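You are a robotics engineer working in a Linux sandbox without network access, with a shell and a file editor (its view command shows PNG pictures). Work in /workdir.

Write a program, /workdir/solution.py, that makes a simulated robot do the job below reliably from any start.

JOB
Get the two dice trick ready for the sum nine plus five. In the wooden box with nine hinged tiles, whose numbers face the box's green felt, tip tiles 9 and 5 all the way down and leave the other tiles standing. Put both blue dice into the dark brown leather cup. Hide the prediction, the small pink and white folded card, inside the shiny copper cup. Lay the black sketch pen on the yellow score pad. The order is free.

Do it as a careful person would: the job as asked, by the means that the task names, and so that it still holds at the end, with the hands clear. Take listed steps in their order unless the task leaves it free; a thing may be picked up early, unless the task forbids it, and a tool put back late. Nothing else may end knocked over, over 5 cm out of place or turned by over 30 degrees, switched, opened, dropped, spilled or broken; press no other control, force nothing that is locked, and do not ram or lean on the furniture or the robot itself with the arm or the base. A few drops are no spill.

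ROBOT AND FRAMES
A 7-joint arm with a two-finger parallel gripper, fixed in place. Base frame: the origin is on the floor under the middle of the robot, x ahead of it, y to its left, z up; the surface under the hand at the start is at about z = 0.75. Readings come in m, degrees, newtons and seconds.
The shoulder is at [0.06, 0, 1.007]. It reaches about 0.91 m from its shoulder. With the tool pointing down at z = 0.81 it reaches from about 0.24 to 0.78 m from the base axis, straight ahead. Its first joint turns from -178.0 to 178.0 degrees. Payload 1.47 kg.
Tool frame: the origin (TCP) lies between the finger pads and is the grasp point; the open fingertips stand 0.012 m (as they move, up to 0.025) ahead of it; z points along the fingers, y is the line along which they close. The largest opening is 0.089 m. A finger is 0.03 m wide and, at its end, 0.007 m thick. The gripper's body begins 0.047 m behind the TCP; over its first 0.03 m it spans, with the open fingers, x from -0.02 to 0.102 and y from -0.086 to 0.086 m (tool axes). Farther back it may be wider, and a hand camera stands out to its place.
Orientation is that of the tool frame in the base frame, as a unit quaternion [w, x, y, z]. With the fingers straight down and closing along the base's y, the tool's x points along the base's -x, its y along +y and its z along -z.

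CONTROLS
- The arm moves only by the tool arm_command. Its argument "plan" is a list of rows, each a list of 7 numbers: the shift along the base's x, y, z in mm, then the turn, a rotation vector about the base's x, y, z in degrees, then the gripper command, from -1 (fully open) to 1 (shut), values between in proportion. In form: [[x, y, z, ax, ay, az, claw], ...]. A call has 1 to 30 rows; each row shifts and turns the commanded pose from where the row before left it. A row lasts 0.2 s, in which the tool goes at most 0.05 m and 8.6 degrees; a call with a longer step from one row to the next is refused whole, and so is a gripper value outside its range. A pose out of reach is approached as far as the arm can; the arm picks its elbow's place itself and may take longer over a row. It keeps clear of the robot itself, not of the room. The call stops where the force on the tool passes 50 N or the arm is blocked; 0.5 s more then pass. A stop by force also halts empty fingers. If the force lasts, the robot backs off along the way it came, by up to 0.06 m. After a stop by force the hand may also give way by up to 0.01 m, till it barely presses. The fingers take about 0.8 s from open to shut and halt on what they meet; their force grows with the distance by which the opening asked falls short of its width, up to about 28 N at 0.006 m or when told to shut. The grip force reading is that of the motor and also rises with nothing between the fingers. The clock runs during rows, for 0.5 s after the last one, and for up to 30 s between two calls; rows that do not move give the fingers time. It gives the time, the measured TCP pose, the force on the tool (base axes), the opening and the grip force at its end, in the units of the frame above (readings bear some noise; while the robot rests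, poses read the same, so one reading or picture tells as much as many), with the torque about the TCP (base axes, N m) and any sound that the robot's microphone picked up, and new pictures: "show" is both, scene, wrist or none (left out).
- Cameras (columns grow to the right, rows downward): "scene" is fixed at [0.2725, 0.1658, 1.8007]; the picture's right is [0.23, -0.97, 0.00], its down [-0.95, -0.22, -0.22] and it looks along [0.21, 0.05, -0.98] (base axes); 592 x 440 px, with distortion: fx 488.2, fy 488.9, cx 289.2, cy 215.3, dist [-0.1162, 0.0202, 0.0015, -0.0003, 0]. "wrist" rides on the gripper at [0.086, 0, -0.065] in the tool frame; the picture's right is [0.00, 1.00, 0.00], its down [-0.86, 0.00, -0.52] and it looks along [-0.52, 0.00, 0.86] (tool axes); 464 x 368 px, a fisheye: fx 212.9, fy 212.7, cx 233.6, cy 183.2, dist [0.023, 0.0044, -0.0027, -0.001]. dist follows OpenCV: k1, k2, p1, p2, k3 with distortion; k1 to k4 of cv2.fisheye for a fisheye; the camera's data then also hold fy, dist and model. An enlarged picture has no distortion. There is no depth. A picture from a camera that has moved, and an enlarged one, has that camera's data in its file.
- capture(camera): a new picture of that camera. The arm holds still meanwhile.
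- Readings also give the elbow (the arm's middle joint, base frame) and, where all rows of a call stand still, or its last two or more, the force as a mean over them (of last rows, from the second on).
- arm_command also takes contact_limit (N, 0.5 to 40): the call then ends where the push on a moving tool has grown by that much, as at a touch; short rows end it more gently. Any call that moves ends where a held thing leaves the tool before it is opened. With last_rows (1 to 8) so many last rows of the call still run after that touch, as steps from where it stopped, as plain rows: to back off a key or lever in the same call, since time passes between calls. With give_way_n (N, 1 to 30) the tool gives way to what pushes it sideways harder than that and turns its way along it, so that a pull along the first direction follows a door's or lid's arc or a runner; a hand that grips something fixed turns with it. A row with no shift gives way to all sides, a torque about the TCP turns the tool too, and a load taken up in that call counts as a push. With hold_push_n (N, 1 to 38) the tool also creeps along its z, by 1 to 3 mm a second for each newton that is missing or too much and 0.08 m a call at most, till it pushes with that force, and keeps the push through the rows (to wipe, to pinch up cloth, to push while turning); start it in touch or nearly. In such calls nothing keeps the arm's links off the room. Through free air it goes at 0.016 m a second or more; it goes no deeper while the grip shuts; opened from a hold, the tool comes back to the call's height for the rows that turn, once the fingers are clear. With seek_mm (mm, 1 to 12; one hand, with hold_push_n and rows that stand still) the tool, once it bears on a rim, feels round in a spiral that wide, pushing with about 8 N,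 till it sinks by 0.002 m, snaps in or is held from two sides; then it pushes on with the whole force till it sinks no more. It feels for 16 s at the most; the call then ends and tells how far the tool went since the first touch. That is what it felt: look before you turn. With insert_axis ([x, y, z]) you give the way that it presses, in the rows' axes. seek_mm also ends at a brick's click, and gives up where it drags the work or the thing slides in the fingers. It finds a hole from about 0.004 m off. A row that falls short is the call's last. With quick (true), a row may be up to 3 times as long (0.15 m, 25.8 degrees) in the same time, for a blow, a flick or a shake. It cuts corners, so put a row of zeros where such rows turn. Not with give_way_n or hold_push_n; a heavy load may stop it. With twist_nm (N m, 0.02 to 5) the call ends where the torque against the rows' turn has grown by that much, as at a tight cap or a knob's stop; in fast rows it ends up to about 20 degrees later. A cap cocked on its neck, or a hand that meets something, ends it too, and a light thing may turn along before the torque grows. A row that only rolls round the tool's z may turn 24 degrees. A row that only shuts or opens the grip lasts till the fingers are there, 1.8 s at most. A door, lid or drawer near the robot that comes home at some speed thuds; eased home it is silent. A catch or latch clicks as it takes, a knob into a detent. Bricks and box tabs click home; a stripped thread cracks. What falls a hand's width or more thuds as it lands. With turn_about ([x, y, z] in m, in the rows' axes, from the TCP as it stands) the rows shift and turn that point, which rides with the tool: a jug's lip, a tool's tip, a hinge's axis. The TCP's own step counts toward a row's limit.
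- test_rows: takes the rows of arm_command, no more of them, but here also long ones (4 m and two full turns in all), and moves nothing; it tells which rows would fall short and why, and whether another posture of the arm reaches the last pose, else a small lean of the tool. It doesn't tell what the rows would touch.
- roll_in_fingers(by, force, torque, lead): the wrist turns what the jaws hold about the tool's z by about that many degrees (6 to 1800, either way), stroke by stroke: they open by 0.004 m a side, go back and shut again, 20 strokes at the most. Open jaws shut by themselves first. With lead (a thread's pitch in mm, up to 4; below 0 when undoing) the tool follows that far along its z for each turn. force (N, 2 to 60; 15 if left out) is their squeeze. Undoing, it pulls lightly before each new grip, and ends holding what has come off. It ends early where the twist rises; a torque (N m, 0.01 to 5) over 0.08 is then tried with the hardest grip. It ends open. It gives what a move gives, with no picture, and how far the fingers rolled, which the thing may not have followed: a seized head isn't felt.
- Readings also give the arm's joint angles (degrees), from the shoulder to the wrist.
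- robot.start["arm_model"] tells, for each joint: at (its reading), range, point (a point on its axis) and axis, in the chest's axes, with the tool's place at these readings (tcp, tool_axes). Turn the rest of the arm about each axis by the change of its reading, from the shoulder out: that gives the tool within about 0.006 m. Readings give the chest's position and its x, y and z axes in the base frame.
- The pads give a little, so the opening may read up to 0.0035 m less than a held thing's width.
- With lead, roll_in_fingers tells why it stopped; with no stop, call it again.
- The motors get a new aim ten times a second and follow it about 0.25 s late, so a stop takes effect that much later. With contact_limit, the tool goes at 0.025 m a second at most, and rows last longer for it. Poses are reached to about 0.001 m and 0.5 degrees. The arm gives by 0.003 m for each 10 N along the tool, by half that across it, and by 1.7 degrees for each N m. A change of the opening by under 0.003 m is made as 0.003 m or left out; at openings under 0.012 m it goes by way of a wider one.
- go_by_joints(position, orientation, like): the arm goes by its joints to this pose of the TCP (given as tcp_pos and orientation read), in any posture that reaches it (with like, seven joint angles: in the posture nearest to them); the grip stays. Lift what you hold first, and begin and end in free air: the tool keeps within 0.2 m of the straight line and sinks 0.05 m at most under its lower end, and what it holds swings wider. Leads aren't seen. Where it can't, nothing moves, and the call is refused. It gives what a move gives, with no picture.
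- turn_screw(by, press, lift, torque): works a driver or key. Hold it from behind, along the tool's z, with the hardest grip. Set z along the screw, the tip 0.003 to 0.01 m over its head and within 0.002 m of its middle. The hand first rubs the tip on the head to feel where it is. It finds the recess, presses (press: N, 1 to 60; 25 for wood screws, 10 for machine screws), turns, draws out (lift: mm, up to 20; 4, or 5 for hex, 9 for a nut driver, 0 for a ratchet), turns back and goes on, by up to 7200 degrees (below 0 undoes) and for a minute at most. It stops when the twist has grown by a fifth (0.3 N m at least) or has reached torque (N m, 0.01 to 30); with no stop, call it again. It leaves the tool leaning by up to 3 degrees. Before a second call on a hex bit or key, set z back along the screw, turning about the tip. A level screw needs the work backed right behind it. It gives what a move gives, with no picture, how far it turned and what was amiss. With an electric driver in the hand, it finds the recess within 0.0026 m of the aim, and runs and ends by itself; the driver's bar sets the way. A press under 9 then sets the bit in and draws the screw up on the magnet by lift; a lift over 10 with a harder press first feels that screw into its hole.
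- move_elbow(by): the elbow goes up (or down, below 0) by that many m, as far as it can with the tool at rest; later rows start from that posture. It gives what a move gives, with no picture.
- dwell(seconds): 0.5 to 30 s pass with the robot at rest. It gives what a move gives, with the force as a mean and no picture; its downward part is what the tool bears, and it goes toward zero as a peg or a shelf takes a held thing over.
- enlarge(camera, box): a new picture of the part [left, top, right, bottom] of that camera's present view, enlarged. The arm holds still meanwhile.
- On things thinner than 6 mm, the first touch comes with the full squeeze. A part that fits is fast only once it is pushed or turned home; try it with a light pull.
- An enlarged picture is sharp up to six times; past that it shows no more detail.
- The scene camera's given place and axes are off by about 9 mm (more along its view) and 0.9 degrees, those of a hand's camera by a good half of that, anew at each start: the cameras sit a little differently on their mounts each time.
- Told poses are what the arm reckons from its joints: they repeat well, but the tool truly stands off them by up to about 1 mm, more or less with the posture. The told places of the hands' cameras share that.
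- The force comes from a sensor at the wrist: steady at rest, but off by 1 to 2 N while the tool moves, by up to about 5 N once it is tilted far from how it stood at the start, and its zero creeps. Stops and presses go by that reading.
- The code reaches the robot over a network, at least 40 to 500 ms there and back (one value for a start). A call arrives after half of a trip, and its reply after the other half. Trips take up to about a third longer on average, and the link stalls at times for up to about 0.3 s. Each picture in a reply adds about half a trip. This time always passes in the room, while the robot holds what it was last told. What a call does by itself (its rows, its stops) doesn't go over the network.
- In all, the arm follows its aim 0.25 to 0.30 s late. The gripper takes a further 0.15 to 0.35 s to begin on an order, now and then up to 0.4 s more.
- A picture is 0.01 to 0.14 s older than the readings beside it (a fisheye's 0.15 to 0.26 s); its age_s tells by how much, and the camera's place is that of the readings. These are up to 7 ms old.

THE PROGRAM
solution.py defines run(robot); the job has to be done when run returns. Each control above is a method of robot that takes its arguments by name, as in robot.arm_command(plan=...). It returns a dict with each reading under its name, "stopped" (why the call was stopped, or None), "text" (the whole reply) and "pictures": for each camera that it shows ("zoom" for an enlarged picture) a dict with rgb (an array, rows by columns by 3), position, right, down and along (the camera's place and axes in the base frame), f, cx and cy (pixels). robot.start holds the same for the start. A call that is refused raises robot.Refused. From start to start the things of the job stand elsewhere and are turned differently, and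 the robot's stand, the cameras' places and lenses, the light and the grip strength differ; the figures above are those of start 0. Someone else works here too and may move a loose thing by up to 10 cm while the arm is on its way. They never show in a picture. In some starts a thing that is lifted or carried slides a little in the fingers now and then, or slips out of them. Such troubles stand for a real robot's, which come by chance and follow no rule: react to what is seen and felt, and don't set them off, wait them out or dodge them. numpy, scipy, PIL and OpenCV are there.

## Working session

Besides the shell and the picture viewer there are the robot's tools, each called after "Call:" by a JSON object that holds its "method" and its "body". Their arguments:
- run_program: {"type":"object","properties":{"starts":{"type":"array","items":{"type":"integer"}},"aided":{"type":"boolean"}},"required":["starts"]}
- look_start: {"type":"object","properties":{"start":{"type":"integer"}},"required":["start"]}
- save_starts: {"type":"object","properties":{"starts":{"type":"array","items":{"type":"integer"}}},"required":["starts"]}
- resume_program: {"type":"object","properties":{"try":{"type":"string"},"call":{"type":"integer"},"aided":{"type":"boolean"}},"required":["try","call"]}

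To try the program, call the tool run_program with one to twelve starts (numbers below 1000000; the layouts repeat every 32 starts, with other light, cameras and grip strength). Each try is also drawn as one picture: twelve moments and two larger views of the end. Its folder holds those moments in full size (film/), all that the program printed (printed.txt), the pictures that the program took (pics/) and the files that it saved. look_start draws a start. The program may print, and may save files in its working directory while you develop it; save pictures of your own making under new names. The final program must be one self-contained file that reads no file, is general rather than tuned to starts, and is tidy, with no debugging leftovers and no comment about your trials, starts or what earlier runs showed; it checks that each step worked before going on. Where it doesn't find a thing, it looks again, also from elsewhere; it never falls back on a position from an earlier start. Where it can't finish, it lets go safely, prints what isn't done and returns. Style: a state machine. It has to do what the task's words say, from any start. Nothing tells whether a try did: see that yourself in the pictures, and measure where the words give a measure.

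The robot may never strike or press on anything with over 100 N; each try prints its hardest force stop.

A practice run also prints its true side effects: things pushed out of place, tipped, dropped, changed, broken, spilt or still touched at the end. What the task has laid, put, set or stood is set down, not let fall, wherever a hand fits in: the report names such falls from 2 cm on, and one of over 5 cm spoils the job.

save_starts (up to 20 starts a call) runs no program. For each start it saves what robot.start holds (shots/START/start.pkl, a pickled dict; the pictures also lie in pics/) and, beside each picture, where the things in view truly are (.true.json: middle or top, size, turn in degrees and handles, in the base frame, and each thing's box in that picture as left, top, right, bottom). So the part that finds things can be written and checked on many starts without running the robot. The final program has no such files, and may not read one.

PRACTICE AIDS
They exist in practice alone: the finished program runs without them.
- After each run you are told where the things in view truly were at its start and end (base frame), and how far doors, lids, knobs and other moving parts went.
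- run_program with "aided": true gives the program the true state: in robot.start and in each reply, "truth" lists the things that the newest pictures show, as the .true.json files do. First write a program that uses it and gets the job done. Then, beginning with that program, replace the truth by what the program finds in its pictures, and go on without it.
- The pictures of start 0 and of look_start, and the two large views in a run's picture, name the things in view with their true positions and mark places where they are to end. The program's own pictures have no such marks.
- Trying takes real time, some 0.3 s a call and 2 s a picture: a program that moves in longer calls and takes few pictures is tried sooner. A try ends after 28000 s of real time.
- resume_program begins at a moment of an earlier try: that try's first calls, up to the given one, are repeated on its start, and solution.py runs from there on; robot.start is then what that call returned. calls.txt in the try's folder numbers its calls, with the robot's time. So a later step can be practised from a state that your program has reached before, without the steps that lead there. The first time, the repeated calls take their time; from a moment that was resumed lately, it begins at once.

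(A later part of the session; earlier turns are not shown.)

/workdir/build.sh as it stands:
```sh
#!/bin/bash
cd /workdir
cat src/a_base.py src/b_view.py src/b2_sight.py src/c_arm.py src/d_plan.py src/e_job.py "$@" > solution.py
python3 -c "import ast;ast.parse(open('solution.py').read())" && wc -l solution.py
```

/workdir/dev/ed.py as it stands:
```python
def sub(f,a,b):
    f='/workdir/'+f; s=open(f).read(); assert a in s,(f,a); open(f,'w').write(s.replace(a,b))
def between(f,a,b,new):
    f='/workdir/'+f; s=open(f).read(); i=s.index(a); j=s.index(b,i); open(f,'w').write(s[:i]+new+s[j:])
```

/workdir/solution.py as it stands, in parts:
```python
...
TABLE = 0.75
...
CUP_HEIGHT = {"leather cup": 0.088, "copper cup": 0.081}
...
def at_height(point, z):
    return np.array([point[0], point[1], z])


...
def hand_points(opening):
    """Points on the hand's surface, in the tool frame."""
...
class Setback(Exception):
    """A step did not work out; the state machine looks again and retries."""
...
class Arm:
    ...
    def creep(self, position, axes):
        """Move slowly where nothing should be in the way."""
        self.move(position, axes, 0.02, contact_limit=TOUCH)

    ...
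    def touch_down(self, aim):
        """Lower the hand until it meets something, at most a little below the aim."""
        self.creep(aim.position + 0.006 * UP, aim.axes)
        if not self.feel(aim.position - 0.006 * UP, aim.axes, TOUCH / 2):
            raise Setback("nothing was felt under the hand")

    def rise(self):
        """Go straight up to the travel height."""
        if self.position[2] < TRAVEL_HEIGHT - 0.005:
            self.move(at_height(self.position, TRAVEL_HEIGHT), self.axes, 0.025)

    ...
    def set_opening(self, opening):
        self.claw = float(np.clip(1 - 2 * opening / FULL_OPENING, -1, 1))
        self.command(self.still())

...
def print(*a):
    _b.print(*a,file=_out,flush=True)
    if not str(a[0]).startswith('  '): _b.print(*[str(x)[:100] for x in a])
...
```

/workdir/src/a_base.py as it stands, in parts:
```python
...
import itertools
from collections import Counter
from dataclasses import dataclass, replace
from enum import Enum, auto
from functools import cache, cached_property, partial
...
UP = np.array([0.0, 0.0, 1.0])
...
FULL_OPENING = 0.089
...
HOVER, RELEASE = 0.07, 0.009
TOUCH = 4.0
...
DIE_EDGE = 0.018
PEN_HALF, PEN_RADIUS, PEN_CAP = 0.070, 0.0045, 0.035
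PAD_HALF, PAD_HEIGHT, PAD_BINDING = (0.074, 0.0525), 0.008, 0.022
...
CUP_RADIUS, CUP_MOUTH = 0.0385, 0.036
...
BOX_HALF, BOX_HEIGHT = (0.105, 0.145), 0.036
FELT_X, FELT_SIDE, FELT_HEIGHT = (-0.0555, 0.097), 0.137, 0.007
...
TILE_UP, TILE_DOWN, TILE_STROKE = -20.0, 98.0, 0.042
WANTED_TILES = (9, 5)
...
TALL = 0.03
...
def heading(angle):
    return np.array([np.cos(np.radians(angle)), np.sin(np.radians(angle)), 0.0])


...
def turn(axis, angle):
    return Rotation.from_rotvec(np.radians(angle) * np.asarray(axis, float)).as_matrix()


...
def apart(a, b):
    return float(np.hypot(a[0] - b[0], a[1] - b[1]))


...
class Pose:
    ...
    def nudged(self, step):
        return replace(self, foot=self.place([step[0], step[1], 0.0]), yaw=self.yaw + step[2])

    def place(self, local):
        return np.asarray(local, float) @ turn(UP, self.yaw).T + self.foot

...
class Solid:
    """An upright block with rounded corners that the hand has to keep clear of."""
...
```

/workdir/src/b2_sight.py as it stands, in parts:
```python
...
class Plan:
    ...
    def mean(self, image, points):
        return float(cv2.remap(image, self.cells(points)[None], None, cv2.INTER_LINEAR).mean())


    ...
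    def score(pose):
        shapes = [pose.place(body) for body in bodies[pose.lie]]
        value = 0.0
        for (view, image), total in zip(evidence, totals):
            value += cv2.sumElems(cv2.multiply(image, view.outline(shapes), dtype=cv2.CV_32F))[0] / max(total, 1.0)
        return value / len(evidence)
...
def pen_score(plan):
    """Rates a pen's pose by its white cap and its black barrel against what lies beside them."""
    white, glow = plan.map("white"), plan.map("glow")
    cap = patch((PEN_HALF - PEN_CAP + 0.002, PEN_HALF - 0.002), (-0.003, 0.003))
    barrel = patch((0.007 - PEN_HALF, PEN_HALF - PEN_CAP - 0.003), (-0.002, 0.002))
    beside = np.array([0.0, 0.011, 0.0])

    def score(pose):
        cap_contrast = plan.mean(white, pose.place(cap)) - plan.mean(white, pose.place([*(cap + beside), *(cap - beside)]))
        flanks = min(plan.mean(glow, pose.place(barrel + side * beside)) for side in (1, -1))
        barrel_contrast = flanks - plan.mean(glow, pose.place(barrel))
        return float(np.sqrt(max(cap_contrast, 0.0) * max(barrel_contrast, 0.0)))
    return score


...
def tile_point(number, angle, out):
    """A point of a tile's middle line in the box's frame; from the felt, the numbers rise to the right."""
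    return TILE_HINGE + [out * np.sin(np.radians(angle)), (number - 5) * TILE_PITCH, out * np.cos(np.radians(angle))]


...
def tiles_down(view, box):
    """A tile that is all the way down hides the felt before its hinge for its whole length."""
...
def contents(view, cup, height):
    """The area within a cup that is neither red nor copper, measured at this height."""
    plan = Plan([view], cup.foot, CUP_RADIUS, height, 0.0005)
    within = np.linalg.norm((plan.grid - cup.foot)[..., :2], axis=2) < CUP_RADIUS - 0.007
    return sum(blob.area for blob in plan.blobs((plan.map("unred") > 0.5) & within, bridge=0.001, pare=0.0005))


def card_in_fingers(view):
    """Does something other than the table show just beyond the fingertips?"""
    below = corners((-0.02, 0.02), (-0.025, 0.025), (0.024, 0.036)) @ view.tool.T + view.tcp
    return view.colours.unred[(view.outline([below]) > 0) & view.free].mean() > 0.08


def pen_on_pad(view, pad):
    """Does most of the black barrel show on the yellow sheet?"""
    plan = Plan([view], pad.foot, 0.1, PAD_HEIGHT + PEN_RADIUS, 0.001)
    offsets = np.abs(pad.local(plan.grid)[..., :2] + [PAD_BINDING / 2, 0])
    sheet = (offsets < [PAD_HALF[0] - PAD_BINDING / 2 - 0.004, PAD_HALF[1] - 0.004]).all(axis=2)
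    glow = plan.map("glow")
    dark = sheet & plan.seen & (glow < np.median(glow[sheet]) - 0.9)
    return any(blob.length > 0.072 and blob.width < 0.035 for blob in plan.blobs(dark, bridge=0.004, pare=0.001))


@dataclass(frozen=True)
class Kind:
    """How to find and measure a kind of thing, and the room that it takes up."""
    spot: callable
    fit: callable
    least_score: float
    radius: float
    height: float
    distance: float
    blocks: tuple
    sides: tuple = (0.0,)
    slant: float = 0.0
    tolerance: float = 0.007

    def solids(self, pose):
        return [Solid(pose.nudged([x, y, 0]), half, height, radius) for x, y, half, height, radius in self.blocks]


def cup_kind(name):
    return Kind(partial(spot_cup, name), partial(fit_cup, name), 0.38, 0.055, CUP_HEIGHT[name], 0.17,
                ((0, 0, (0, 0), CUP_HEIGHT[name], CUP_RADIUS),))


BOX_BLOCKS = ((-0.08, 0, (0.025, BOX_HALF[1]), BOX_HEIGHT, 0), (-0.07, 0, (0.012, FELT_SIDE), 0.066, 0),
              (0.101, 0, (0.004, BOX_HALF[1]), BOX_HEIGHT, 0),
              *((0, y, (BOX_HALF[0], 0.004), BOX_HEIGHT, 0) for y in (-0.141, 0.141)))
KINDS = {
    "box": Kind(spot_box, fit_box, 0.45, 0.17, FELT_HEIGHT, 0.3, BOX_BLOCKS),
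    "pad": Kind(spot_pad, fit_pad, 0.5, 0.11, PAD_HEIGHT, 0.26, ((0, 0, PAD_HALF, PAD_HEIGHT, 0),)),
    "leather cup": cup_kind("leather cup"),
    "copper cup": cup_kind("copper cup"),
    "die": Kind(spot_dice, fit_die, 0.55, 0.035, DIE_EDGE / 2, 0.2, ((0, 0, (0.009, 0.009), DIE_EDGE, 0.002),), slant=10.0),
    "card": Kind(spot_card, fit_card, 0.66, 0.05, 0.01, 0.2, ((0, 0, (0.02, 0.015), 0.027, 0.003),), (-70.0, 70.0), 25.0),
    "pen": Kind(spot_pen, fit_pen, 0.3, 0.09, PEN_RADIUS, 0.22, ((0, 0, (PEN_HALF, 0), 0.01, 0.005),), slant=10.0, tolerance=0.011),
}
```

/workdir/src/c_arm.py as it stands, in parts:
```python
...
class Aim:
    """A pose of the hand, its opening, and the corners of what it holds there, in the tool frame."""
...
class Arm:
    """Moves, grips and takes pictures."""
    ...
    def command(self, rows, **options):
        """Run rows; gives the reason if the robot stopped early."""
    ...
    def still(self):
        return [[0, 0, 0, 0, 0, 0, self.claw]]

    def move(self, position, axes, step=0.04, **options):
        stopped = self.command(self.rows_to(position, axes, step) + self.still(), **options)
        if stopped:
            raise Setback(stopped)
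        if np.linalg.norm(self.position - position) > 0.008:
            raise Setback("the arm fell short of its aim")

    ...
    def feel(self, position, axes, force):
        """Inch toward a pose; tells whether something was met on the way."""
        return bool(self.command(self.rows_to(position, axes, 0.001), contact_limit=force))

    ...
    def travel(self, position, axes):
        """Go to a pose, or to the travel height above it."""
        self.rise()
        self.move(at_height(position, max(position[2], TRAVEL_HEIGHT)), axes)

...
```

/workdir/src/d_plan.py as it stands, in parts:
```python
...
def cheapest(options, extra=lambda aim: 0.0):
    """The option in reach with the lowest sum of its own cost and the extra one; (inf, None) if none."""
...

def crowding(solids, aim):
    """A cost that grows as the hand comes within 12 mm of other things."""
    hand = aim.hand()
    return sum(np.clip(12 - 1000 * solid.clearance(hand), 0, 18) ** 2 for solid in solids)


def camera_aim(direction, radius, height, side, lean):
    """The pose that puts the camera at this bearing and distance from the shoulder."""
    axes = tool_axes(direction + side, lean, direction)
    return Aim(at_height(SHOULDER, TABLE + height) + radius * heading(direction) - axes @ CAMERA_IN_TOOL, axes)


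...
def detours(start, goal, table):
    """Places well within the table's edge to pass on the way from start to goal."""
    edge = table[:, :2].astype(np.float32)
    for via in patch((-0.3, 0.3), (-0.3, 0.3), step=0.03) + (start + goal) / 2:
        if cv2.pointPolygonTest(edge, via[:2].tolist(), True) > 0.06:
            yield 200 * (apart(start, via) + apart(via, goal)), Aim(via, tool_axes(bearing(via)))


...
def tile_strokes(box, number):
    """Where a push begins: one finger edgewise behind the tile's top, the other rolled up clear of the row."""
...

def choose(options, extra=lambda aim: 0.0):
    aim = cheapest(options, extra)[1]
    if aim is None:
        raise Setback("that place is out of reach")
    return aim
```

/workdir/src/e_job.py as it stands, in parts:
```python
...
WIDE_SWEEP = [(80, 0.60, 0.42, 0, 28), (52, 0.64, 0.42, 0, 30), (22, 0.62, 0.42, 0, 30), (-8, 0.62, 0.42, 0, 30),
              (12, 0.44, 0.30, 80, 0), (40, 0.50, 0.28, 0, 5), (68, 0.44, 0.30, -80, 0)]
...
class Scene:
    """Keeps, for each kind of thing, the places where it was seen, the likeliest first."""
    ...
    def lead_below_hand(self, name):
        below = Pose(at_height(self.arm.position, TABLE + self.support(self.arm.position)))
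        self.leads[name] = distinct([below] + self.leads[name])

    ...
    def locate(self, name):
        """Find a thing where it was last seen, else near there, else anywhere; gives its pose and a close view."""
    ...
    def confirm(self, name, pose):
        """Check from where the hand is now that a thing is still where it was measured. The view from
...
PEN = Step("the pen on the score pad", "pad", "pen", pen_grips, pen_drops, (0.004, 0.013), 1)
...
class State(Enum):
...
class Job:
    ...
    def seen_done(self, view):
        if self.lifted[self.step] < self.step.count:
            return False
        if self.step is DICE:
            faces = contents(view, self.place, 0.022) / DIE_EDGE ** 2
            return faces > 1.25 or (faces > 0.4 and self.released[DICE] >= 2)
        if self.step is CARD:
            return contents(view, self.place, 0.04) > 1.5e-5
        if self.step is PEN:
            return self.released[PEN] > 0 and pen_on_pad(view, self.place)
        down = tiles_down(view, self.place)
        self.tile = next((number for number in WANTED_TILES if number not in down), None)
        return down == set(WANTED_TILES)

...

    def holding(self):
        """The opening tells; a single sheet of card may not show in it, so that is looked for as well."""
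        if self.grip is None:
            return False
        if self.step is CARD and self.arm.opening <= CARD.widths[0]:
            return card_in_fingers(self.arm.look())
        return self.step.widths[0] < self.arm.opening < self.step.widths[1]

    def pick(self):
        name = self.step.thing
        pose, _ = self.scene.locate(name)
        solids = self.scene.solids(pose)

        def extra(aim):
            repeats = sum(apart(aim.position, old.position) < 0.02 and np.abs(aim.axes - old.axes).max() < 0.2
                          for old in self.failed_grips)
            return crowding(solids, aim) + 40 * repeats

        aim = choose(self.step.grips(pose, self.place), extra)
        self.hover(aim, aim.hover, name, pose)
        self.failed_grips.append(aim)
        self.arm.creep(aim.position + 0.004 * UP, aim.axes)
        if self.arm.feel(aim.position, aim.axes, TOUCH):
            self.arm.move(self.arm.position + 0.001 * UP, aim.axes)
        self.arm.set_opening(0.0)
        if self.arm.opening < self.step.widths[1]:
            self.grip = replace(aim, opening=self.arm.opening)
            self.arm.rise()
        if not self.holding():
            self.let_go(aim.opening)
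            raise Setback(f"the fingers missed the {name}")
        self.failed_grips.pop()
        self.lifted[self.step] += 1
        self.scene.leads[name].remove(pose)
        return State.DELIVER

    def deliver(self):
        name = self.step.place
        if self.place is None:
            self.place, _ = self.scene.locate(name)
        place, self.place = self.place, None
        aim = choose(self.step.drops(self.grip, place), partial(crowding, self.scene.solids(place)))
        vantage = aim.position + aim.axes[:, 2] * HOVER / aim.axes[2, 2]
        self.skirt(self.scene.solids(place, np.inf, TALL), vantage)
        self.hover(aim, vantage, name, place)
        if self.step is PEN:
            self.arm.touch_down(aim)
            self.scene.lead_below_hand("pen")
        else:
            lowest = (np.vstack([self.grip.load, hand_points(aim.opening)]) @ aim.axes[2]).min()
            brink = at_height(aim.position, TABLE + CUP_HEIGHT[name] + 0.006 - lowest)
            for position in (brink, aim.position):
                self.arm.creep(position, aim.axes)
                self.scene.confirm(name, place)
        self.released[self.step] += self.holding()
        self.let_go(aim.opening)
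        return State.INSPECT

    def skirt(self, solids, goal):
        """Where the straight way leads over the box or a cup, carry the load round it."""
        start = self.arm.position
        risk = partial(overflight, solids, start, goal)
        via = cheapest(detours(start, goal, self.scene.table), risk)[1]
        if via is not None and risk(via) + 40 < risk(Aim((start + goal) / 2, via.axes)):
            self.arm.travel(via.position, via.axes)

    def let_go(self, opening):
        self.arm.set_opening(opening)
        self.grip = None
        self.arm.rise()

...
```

View /workdir/tmp/a.png

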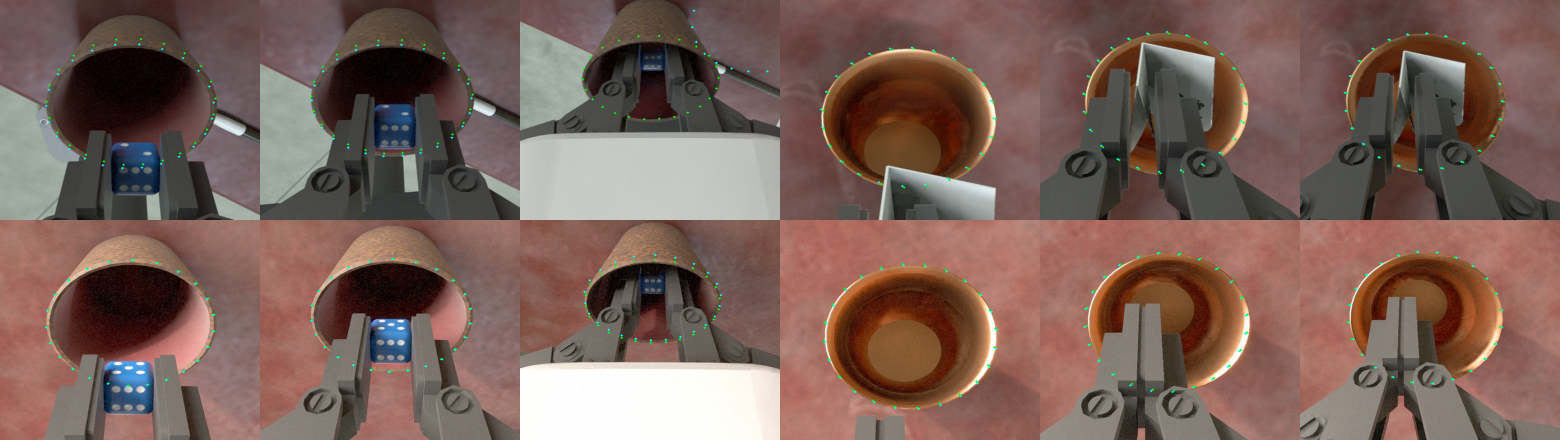

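```bash
cd /workdir/dev; cat > e3.py <<'EOF'
from ed import *
between('src/b2_sight.py','def card_in_fingers(','def pen_on_pad(','')
between('src/e_job.py','    def holding(self','    def pick(self','''    def holding(self):
        return self.grip is not None and self.step.widths[0] < self.arm.opening < self.step.widths[1]

''')
between('src/e_job.py','''        self.arm.set_opening(0.0)
''','    def deliver(self','''        self.arm.set_opening(0.0)
        self.grip = replace(aim, opening=self.arm.opening)
        if not self.holding():
            self.let_go(aim.opening)
            raise Setback(f"the fingers missed the {name}")
        self.lifted[self.step] += 1
        self.scene.leads[name].remove(pose)
        self.arm.rise()
        self.check_hold()
        self.failed_grips.pop()
        return State.DELIVER

''')
sub('src/e_job.py','''    def pick(self):
''','''    def check_hold(self):
        if not self.holding():
            raise Setback(f"the {self.step.thing} has slipped out")

    def pick(self):
''')
between('src/e_job.py','''        if self.step is PEN:
            self.arm.touch_down''','    def skirt(self','''        self.check_hold()
        if self.step is PEN:
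            self.arm.touch_down(aim)
            self.scene.lead_below_hand("pen")
        else:
            self.dip(aim, name, place)
        self.released[self.step] += self.holding()
        self.let_go(aim.opening)
        return State.INSPECT

    def dip(self, aim, name, cup):
        """Lower the load into a cup; make sure of the cup just above its rim and just below it."""
        lowest = (np.vstack([self.grip.load, hand_points(aim.opening)]) @ aim.axes[2]).min()
        for over in (0.006, -0.01):
            height = max(TABLE + CUP_HEIGHT[name] + over - lowest, aim.position[2])
            self.arm.creep(at_height(aim.position, height), aim.axes)
            self.scene.confirm(name, cup)
        self.arm.creep(aim.position, aim.axes)

''')
EOF
python3 e3.py; cd ..; ./build.sh; awk 'length>120{print FILENAME":"FNR": "$0}' src/*.py; python3 - <<'EOF'
import re,ast
s=open('/workdir/solution.py').read()
t=ast.parse(s); names=set()
for n in ast.walk(t):
    if isinstance(n,(ast.FunctionDef,ast.ClassDef)): names.add(n.name)
    if isinstance(n,ast.Name) and isinstance(n.ctx,ast.Store): names.add(n.id)
    if isinstance(n,ast.Attribute) and isinstance(n.ctx,ast.Store): names.add(n.attr)
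    if isinstance(n,ast.alias): names.add(n.asname or n.name)
print([n for n in names if len(re.findall(r'\b'+n+r'\b',s))<2])
EOF
```

```text
1419 solution.py
src/b2_sight.py:191:         cap_contrast = plan.mean(white, pose.place(cap)) - plan.mean(white, pose.place([*(cap + beside), *(cap - beside)]))
src/b2_sight.py:321:     gaps = np.array([[tile_point(number + 0.5, TILE_UP, out) for out in (0.012, 0.02, 0.028, 0.036)] for number in range(1, 9)])
src/b2_sight.py:416:     "die": Kind(spot_dice, fit_die, 0.55, 0.035, DIE_EDGE / 2, 0.2, ((0, 0, (0.009, 0.009), DIE_EDGE, 0.002),), slant=10.0),
src/b2_sight.py:417:     "card": Kind(spot_card, fit_card, 0.66, 0.05, 0.01, 0.2, ((0, 0, (0.02, 0.015), 0.027, 0.003),), (-70.0, 70.0), 25.0),
src/b2_sight.py:418:     "pen": Kind(spot_pen, fit_pen, 0.3, 0.09, PEN_RADIUS, 0.22, ((0, 0, (PEN_HALF, 0), 0.01, 0.005),), slant=10.0, tolerance=0.011),
src/b_view.py:130:             fine = [(a - b) / (2 * (a + b - 2 * m) - 1e-9) for a, m, b in (score[r - 1:r + 2, c], score[r, c - 1:c + 2])]
src/c_arm.py:121:         reply = self.robot.enlarge(camera="wrist", box=[int(v) for v in (column - half, row - half, column + half, row + half)])
src/d_plan.py:114:         rolls = [(roll, turn(heading(aim_yaw), roll) @ turn(UP, aim_yaw - yaw) @ grip.axes) for roll in range(-24, 25, 6)]
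['put_back', 'recover', 'inspect', 'retreat', 'deliver', 'pick']
```

```bash
cd /workdir/dev; cat > e4.py <<'EOF'
from ed import *
f='src/b2_sight.py'
sub(f,'''        cap_contrast = plan.mean(white, pose.place(cap)) - plan.mean(white, pose.place([*(cap + beside), *(cap - beside)]))
''','''        cap_contrast = plan.mean(white, pose.place(cap)) - plan.mean(white, pose.place(round_cap))
''')
sub(f,'''    beside = np.array([0.0, 0.011, 0.0])
''','''    beside = np.array([0.0, 0.011, 0.0])
    round_cap = np.vstack([cap + beside, cap - beside])
''')
sub(f,'''    gaps = np.array([[tile_point(number + 0.5, TILE_UP, out) for out in (0.012, 0.02, 0.028, 0.036)] for number in range(1, 9)])
''','''    gaps = np.array([[tile_point(number + 0.5, TILE_UP, out) for out in (0.012, 0.02, 0.028, 0.036)]
                     for number in range(1, 9)])
''')
s=open('/workdir/'+f).read(); i=s.index('@dataclass(frozen=True)\nclass Kind')
open('/workdir/'+f,'w').write(s[:i]+'''@dataclass(frozen=True)
class Kind:
    """How to find and measure a kind of thing, and the room that it takes up."""
    spot: Callable
    fit: Callable
    least_score: float          # a fit under this is not the thing
    radius: float               # of the ball that a close view has to show
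    height: float               # of that ball's middle
    distance: float             # of the camera for a close view
    blocks: tuple               # each (x, y, half sides, height, corner radius)
    sides: tuple = (0.0,)       # from which close views are taken
    slant: float = 0.0          # of those views
    tolerance: float = 0.007    # a shift beyond this means that the thing has been moved

    def solids(self, pose):
        return [Solid(pose.nudged([x, y, 0]), half, height, radius) for x, y, half, height, radius in self.blocks]


def cup_kind(name):
    return Kind(partial(spot_cup, name), partial(fit_cup, name), least_score=0.38, radius=0.055,
                height=CUP_HEIGHT[name], distance=0.17, blocks=((0, 0, (0, 0), CUP_HEIGHT[name], CUP_RADIUS),))


BOX_BLOCKS = ((-0.08, 0, (0.025, BOX_HALF[1]), BOX_HEIGHT, 0), (-0.07, 0, (0.012, FELT_SIDE), 0.066, 0),
              (0.101, 0, (0.004, BOX_HALF[1]), BOX_HEIGHT, 0),
              *((0, y, (BOX_HALF[0], 0.004), BOX_HEIGHT, 0) for y in (-0.141, 0.141)))
KINDS = {
    "box": Kind(spot_box, fit_box, least_score=0.45, radius=0.17, height=FELT_HEIGHT, distance=0.3,
                blocks=BOX_BLOCKS),
    "pad": Kind(spot_pad, fit_pad, least_score=0.5, radius=0.11, height=PAD_HEIGHT, distance=0.26,
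                blocks=((0, 0, PAD_HALF, PAD_HEIGHT, 0),)),
    "leather cup": cup_kind("leather cup"),
    "copper cup": cup_kind("copper cup"),
    "die": Kind(spot_dice, fit_die, least_score=0.55, radius=0.035, height=DIE_EDGE / 2, distance=0.2,
                blocks=((0, 0, (0.009, 0.009), DIE_EDGE, 0.002),), slant=10.0),
    "card": Kind(spot_card, fit_card, least_score=0.66, radius=0.05, height=0.01, distance=0.2,
                 blocks=((0, 0, (0.02, 0.015), 0.027, 0.003),), sides=(-70.0, 70.0), slant=25.0),
    "pen": Kind(spot_pen, fit_pen, least_score=0.3, radius=0.09, height=PEN_RADIUS, distance=0.22,
                blocks=((0, 0, (PEN_HALF, 0), 0.01, 0.005),), slant=10.0, tolerance=0.011),
}
''')
sub('src/a_base.py','from collections import Counter\n','from collections import Counter\nfrom collections.abc import Callable\n')
sub('src/b_view.py','''            fine = [(a - b) / (2 * (a + b - 2 * m) - 1e-9) for a, m, b in (score[r - 1:r + 2, c], score[r, c - 1:c + 2])]
''','''            across_peak = score[r - 1:r + 2, c], score[r, c - 1:c + 2]
            fine = [(a - b) / (2 * (a + b - 2 * m) - 1e-9) for a, m, b in across_peak]
''')
sub('src/c_arm.py','''        reply = self.robot.enlarge(camera="wrist", box=[int(v) for v in (column - half, row - half, column + half, row + half)])
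''','''        box = [int(edge) for edge in (column - half, row - half, column + half, row + half)]
        reply = self.robot.enlarge(camera="wrist", box=box)
''')
sub('src/d_plan.py','''        rolls = [(roll, turn(heading(aim_yaw), roll) @ turn(UP, aim_yaw - yaw) @ grip.axes) for roll in range(-24, 25, 6)]
''','''        level = turn(UP, aim_yaw - yaw) @ grip.axes
        rolls = [(roll, turn(heading(aim_yaw), roll) @ level) for roll in range(-24, 25, 6)]
''')
f='src/e_job.py'
s=open('/workdir/'+f).read(); i=s.index('@dataclass(frozen=True)\nclass Step')
open('/workdir/'+f,'w').write(s[:i]+'''@dataclass(frozen=True)
class Step:
    """A part of the job: where it takes place, and what is carried there, if anything."""
    words: str
    place: str
    thing: str | None = None
    count: int = 0
    grips: Callable | None = None
    drops: Callable | None = None
    widths: tuple = ()          # the opening lies between these while the thing is held


DICE = Step("both blue dice in the leather cup", place="leather cup", thing="die", count=2,
            grips=die_grips, drops=partial(cup_drops, "leather cup"), widths=(0.012, 0.028))
CARD = Step("the card in the copper cup", place="copper cup", thing="card", count=1,
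            grips=card_grips, drops=partial(cup_drops, "copper cup"), widths=(0.0004, 0.04))
PEN = Step("the pen on the score pad", place="pad", thing="pen", count=1,
           grips=pen_grips, drops=pen_drops, widths=(0.004, 0.013))
TILES = Step("tiles 9 and 5 down and the others standing", place="box")
STEPS = (DICE, CARD, PEN, TILES)
MOST_TRIES, MOST_SETBACKS_IN_A_ROW = 12, 6


class State(Enum):
    SURVEY = auto()
    CHOOSE = auto()
    INSPECT = auto()
    PICK = auto()
    DELIVER = auto()
    TIP = auto()
    RECOVER = auto()
    PUT_BACK = auto()
    RETREAT = auto()
    DONE = auto()


class Job:
    """Each state is a method that gives the next state. A step counts as done once it is seen
    to be, and all steps are inspected again after the last thing has been touched."""

    def __init__(self, robot):
        self.arm = Arm(robot)
        self.scene = Scene(self.arm)
        self.troubles = (Setback, robot.Refused)
        self.step = STEPS[0]
        self.done, self.abandoned = set(), set()
        self.tries, self.lifted, self.released = Counter(), Counter(), Counter()
        self.grip = self.place = self.tile = None
        self.failed_grips = []

    def run(self):
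        actions = {State.SURVEY: self.survey, State.CHOOSE: self.choose_step, State.INSPECT: self.inspect,
                   State.PICK: self.pick, State.DELIVER: self.deliver, State.TIP: self.tip,
                   State.RECOVER: self.recover, State.PUT_BACK: self.put_back, State.RETREAT: self.retreat}
        state, setbacks = State.SURVEY, 0
        while state is not State.DONE and setbacks < MOST_SETBACKS_IN_A_ROW:
            try:
                state, setbacks = actions[state](), 0
            except self.troubles as trouble:
                print(f"{state.name.lower()}: {trouble}")
                self.tries[self.step] += MOST_TRIES // 2 if isinstance(trouble, Missing) else 1
                setbacks += 1
                if state not in (State.SURVEY, State.PUT_BACK, State.RETREAT):
                    state = State.RECOVER
        left = [step.words for step in STEPS if step not in self.done]
        print("Not done: " + "; ".join(left) if left else "The trick is ready.")

    # The states.

    def survey(self):
        self.scene.survey()
        return State.CHOOSE

    def choose_step(self):
        first = STEPS.index(self.step)
        for step in STEPS[first:] + STEPS[:first]:
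            if step not in self.done | self.abandoned:
                self.step = step
                return State.INSPECT
        return State.RETREAT

    def inspect(self):
        """Measure the cup, pad or box of this step, and see whether the step is done."""
        self.arm.set_opening(FULL_OPENING)
        self.place, view = self.scene.locate(self.step.place)
        if self.seen_done(view):
            self.done.add(self.step)
            return State.CHOOSE
        if self.tries[self.step] >= MOST_TRIES or (self.step is TILES and self.tile is None):
            self.abandoned.add(self.step)
            return State.CHOOSE
        self.tries[self.step] += 1
        self.done.clear()
        return State.TIP if self.step is TILES else State.PICK

    def pick(self):
        """Measure the thing, take it with a grip that has not failed before, and lift it."""
        name = self.step.thing
        pose, _ = self.scene.locate(name)
        solids = self.scene.solids(pose)
        aim = choose(self.step.grips(pose, self.place),
                     lambda grip: crowding(solids, grip) + repetition(self.failed_grips, grip))
        self.hover(aim, aim.hover, name, pose)
        self.failed_grips.append(aim)
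        self.arm.creep(aim.position + 0.004 * UP, aim.axes)
        if self.arm.feel(aim.position, aim.axes, TOUCH):
            self.arm.move(self.arm.position + 0.001 * UP, aim.axes)
        self.arm.set_opening(0.0)
        self.grip = replace(aim, opening=self.arm.opening)
        if not self.holding():
            self.let_go(aim.opening)
            raise Setback(f"the fingers missed the {name}")
        self.lifted[self.step] += 1
        self.scene.leads[name].remove(pose)
        self.arm.rise()
        self.check_hold()
        self.failed_grips.pop()
        return State.DELIVER

    def deliver(self):
        """Carry the thing to its place and let go of it there."""
        name = self.step.place
        place, self.place = self.place or self.scene.locate(name)[0], None
        aim = choose(self.step.drops(self.grip, place), partial(crowding, self.scene.solids(place)))
        vantage = aim.position + aim.axes[:, 2] * HOVER / aim.axes[2, 2]
        self.skirt(self.scene.solids(place, np.inf, TALL), vantage)
        self.hover(aim, vantage, name, place)
        self.check_hold()
        if self.step is PEN:
            self.arm.touch_down(aim)
            self.scene.confirm(name, place)
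            self.scene.lead_below_hand("pen")
        else:
            self.dip(aim, name, place)
        self.released[self.step] += self.holding()
        self.let_go(aim.opening)
        return State.INSPECT

    def tip(self):
        """Push a tile over its hinge, toward the felt."""
        box = self.place
        aim = choose(tile_strokes(box, self.tile))
        self.hover(aim, aim.hover, "box", box)
        self.arm.creep(aim.position, aim.axes)
        self.scene.confirm("box", box)
        self.arm.creep(aim.position + TILE_STROKE * heading(box.yaw), aim.axes)
        self.arm.rise()
        return State.INSPECT

    def recover(self):
        """After a setback, get clear and go on according to what the hand holds."""
        self.arm.command(self.arm.still())
        if self.grip is not None and not self.holding():
            self.grip = None
            self.scene.lead_below_hand(self.step.thing)
        self.arm.rise()
        if self.tries[self.step] > MOST_TRIES:
            self.abandoned.add(self.step)
            return State.CHOOSE if self.grip is None else State.PUT_BACK
        return State.CHOOSE if self.grip is None else State.DELIVER

    def put_back(self):
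        """Lower the thing where it came from until it touches, and let go."""
        grip = self.grip
        if grip is not None:
            self.arm.travel(grip.position, grip.axes)
            self.arm.feel(grip.position - 0.004 * UP, grip.axes, TOUCH / 2)
            self.let_go(grip.opening + RELEASE)
        return State.CHOOSE

    def retreat(self):
        aim = camera_aim(*WIDE_SWEEP[1])
        self.arm.travel(aim.position, aim.axes)
        return State.DONE

    # What the states have in common.

    def seen_done(self, view):
        """Judge the step by a close view of its place; of the tiles, note the next one to tip."""
        if self.lifted[self.step] < self.step.count:
            return False
        if self.step is DICE:
            faces = contents(view, self.place, 0.022) / DIE_EDGE ** 2
            return faces > 1.25 or (faces > 0.4 and self.released[DICE] >= 2)
        if self.step is CARD:
            return contents(view, self.place, 0.04) > 1.5e-5
        if self.step is PEN:
            return self.released[PEN] > 0 and pen_on_pad(view, self.place)
        down = tiles_down(view, self.place)
        self.tile = next((number for number in WANTED_TILES if number not in down), None)
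        return down == set(WANTED_TILES)

    def holding(self):
        return self.grip is not None and self.step.widths[0] < self.arm.opening < self.step.widths[1]

    def check_hold(self):
        if not self.holding():
            raise Setback(f"the {self.step.thing} has slipped out")

    def skirt(self, solids, goal):
        """Where the straight way leads over the box or a cup, carry the load round it."""
        start = self.arm.position
        risk = partial(overflight, solids, start, goal)
        via = cheapest(detours(start, goal, self.scene.table), risk)[1]
        if via is not None and risk(via) + 40 < risk(Aim((start + goal) / 2, via.axes)):
            self.arm.travel(via.position, via.axes)

    def hover(self, aim, vantage, name, pose):
        """Go to just above an aim, by way of a place from which to see that the thing there has not been moved."""
        self.arm.travel(vantage, aim.axes)
        if self.grip is None:
            self.arm.set_opening(aim.opening)
        if self.arm.position[2] > vantage[2] + 0.005:
            self.arm.creep(vantage, aim.axes)
        self.scene.confirm(name, pose)
        if apart(vantage, aim.position) > 0.002:
            self.arm.move(aim.hover, aim.axes, 0.02)

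    def dip(self, aim, name, cup):
        """Lower the load into a cup; make sure of the cup just above its rim and just below it."""
        lowest = (np.vstack([self.grip.load, hand_points(aim.opening)]) @ aim.axes[2]).min()
        for over in (0.006, -0.01):
            height = max(TABLE + CUP_HEIGHT[name] + over - lowest, aim.position[2])
            self.arm.creep(at_height(aim.position, height), aim.axes)
            self.scene.confirm(name, cup)
        self.arm.creep(aim.position, aim.axes)

    def let_go(self, opening):
        self.arm.set_opening(opening)
        self.grip = None
        self.arm.rise()


def run(robot):
    Job(robot).run()
''')
sub('src/d_plan.py','''def camera_aim(''','''def repetition(failed, aim):
    """A cost for each failed aim that is much like this one."""
    return 40 * sum(apart(aim.position, old.position) < 0.02 and np.abs(aim.axes - old.axes).max() < 0.2
                    for old in failed)


def camera_aim(''')
between('src/d_plan.py','\n\ndef choose(options','XXXX','') if False else None
s=open('/workdir/src/d_plan.py').read(); i=s.index('\n\ndef choose(options'); ch=s[i:]; s=s[:i]
j=s.index('\n\ndef crowding('); open('/workdir/src/d_plan.py','w').write(s[:j]+ch+s[j:])
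EOF
python3 e4.py; cd ..; ./build.sh dev/log.py; awk 'length>120{print FILENAME":"FNR": "$0}' src/*.py; sed -n 1,45p src/d_plan.py; tail -5 src/d_plan.py; head -5 src/e_job.py
```

```text
1524 solution.py


# ---------------------------------------------------------------- planning
# A planner lists options as (cost, aim); a cost of 1 is about as bad as a degree of lean.

def cheapest(options, extra=lambda aim: 0.0):
    """The option in reach with the lowest sum of its own cost and the extra one; (inf, None) if none."""
    best, choice = np.inf, None
    for cost, aim in sorted(options, key=lambda option: option[0]):
        if cost >= best:
            break
        top = at_height(aim.position, max(aim.position[2], TRAVEL_HEIGHT))
        if reachable(aim.position, aim.axes) and reachable(top, aim.axes):
            cost += extra(aim)
            if cost < best:
                best, choice = cost, aim
    return best, choice


def choose(options, extra=lambda aim: 0.0):
    aim = cheapest(options, extra)[1]
    if aim is None:
        raise Setback("that place is out of reach")
    return aim


def crowding(solids, aim):
    """A cost that grows as the hand comes within 12 mm of other things."""
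    hand = aim.hand()
    return sum(np.clip(12 - 1000 * solid.clearance(hand), 0, 18) ** 2 for solid in solids)


def repetition(failed, aim):
    """A cost for each failed aim that is much like this one."""
    return 40 * sum(apart(aim.position, old.position) < 0.02 and np.abs(aim.axes - old.axes).max() < 0.2
                    for old in failed)


def camera_aim(direction, radius, height, side, lean):
    """The pose that puts the camera at this bearing and distance from the shoulder."""
    axes = tool_axes(direction + side, lean, direction)
    return Aim(at_height(SHOULDER, TABLE + height) + radius * heading(direction) - axes @ CAMERA_IN_TOOL, axes)


def look_options(point, distance, side, slant):
        axes = turn(forward, 16 * side) @ tool_axes(box.yaw, pitch)
        edge = box.place(tile_point(number, 0, 0.033 + 0.0002 * pitch) - [0.03, 0, 0])
        aim = Aim(edge - axes @ [0.015, side * (FULL_OPENING / 2 + 0.008), fingertip(FULL_OPENING)], axes)
        if reachable(at_height(aim.position + TILE_STROKE * forward, TRAVEL_HEIGHT), axes):
            yield pitch + 10 * apart(aim.position, box.foot), aim


# ---------------------------------------------------------------- what is on the table

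# Camera places of a sweep over the table: bearing, radius, height, side and lean.
```

```bash
cd /workdir/dev; cat > e5.py <<'EOF'
from ed import *
f='src/e_job.py'
sub(f,'''        name = self.step.place
        place, self.place = self.place or self.scene.locate(name)[0], None
''','''        if self.place is None:
            self.place, _ = self.scene.locate(self.step.place)
        name, place = self.step.place, self.place
''')
sub(f,'''        """After a setback, get clear and go on according to what the hand holds."""
''','''        """After a setback, get clear and go on according to what the hand holds, measuring anew."""
        self.place = None
''')
EOF
python3 e5.py; cd ..; ./build.sh dev/log.py
```

```text
1526 solution.py
```

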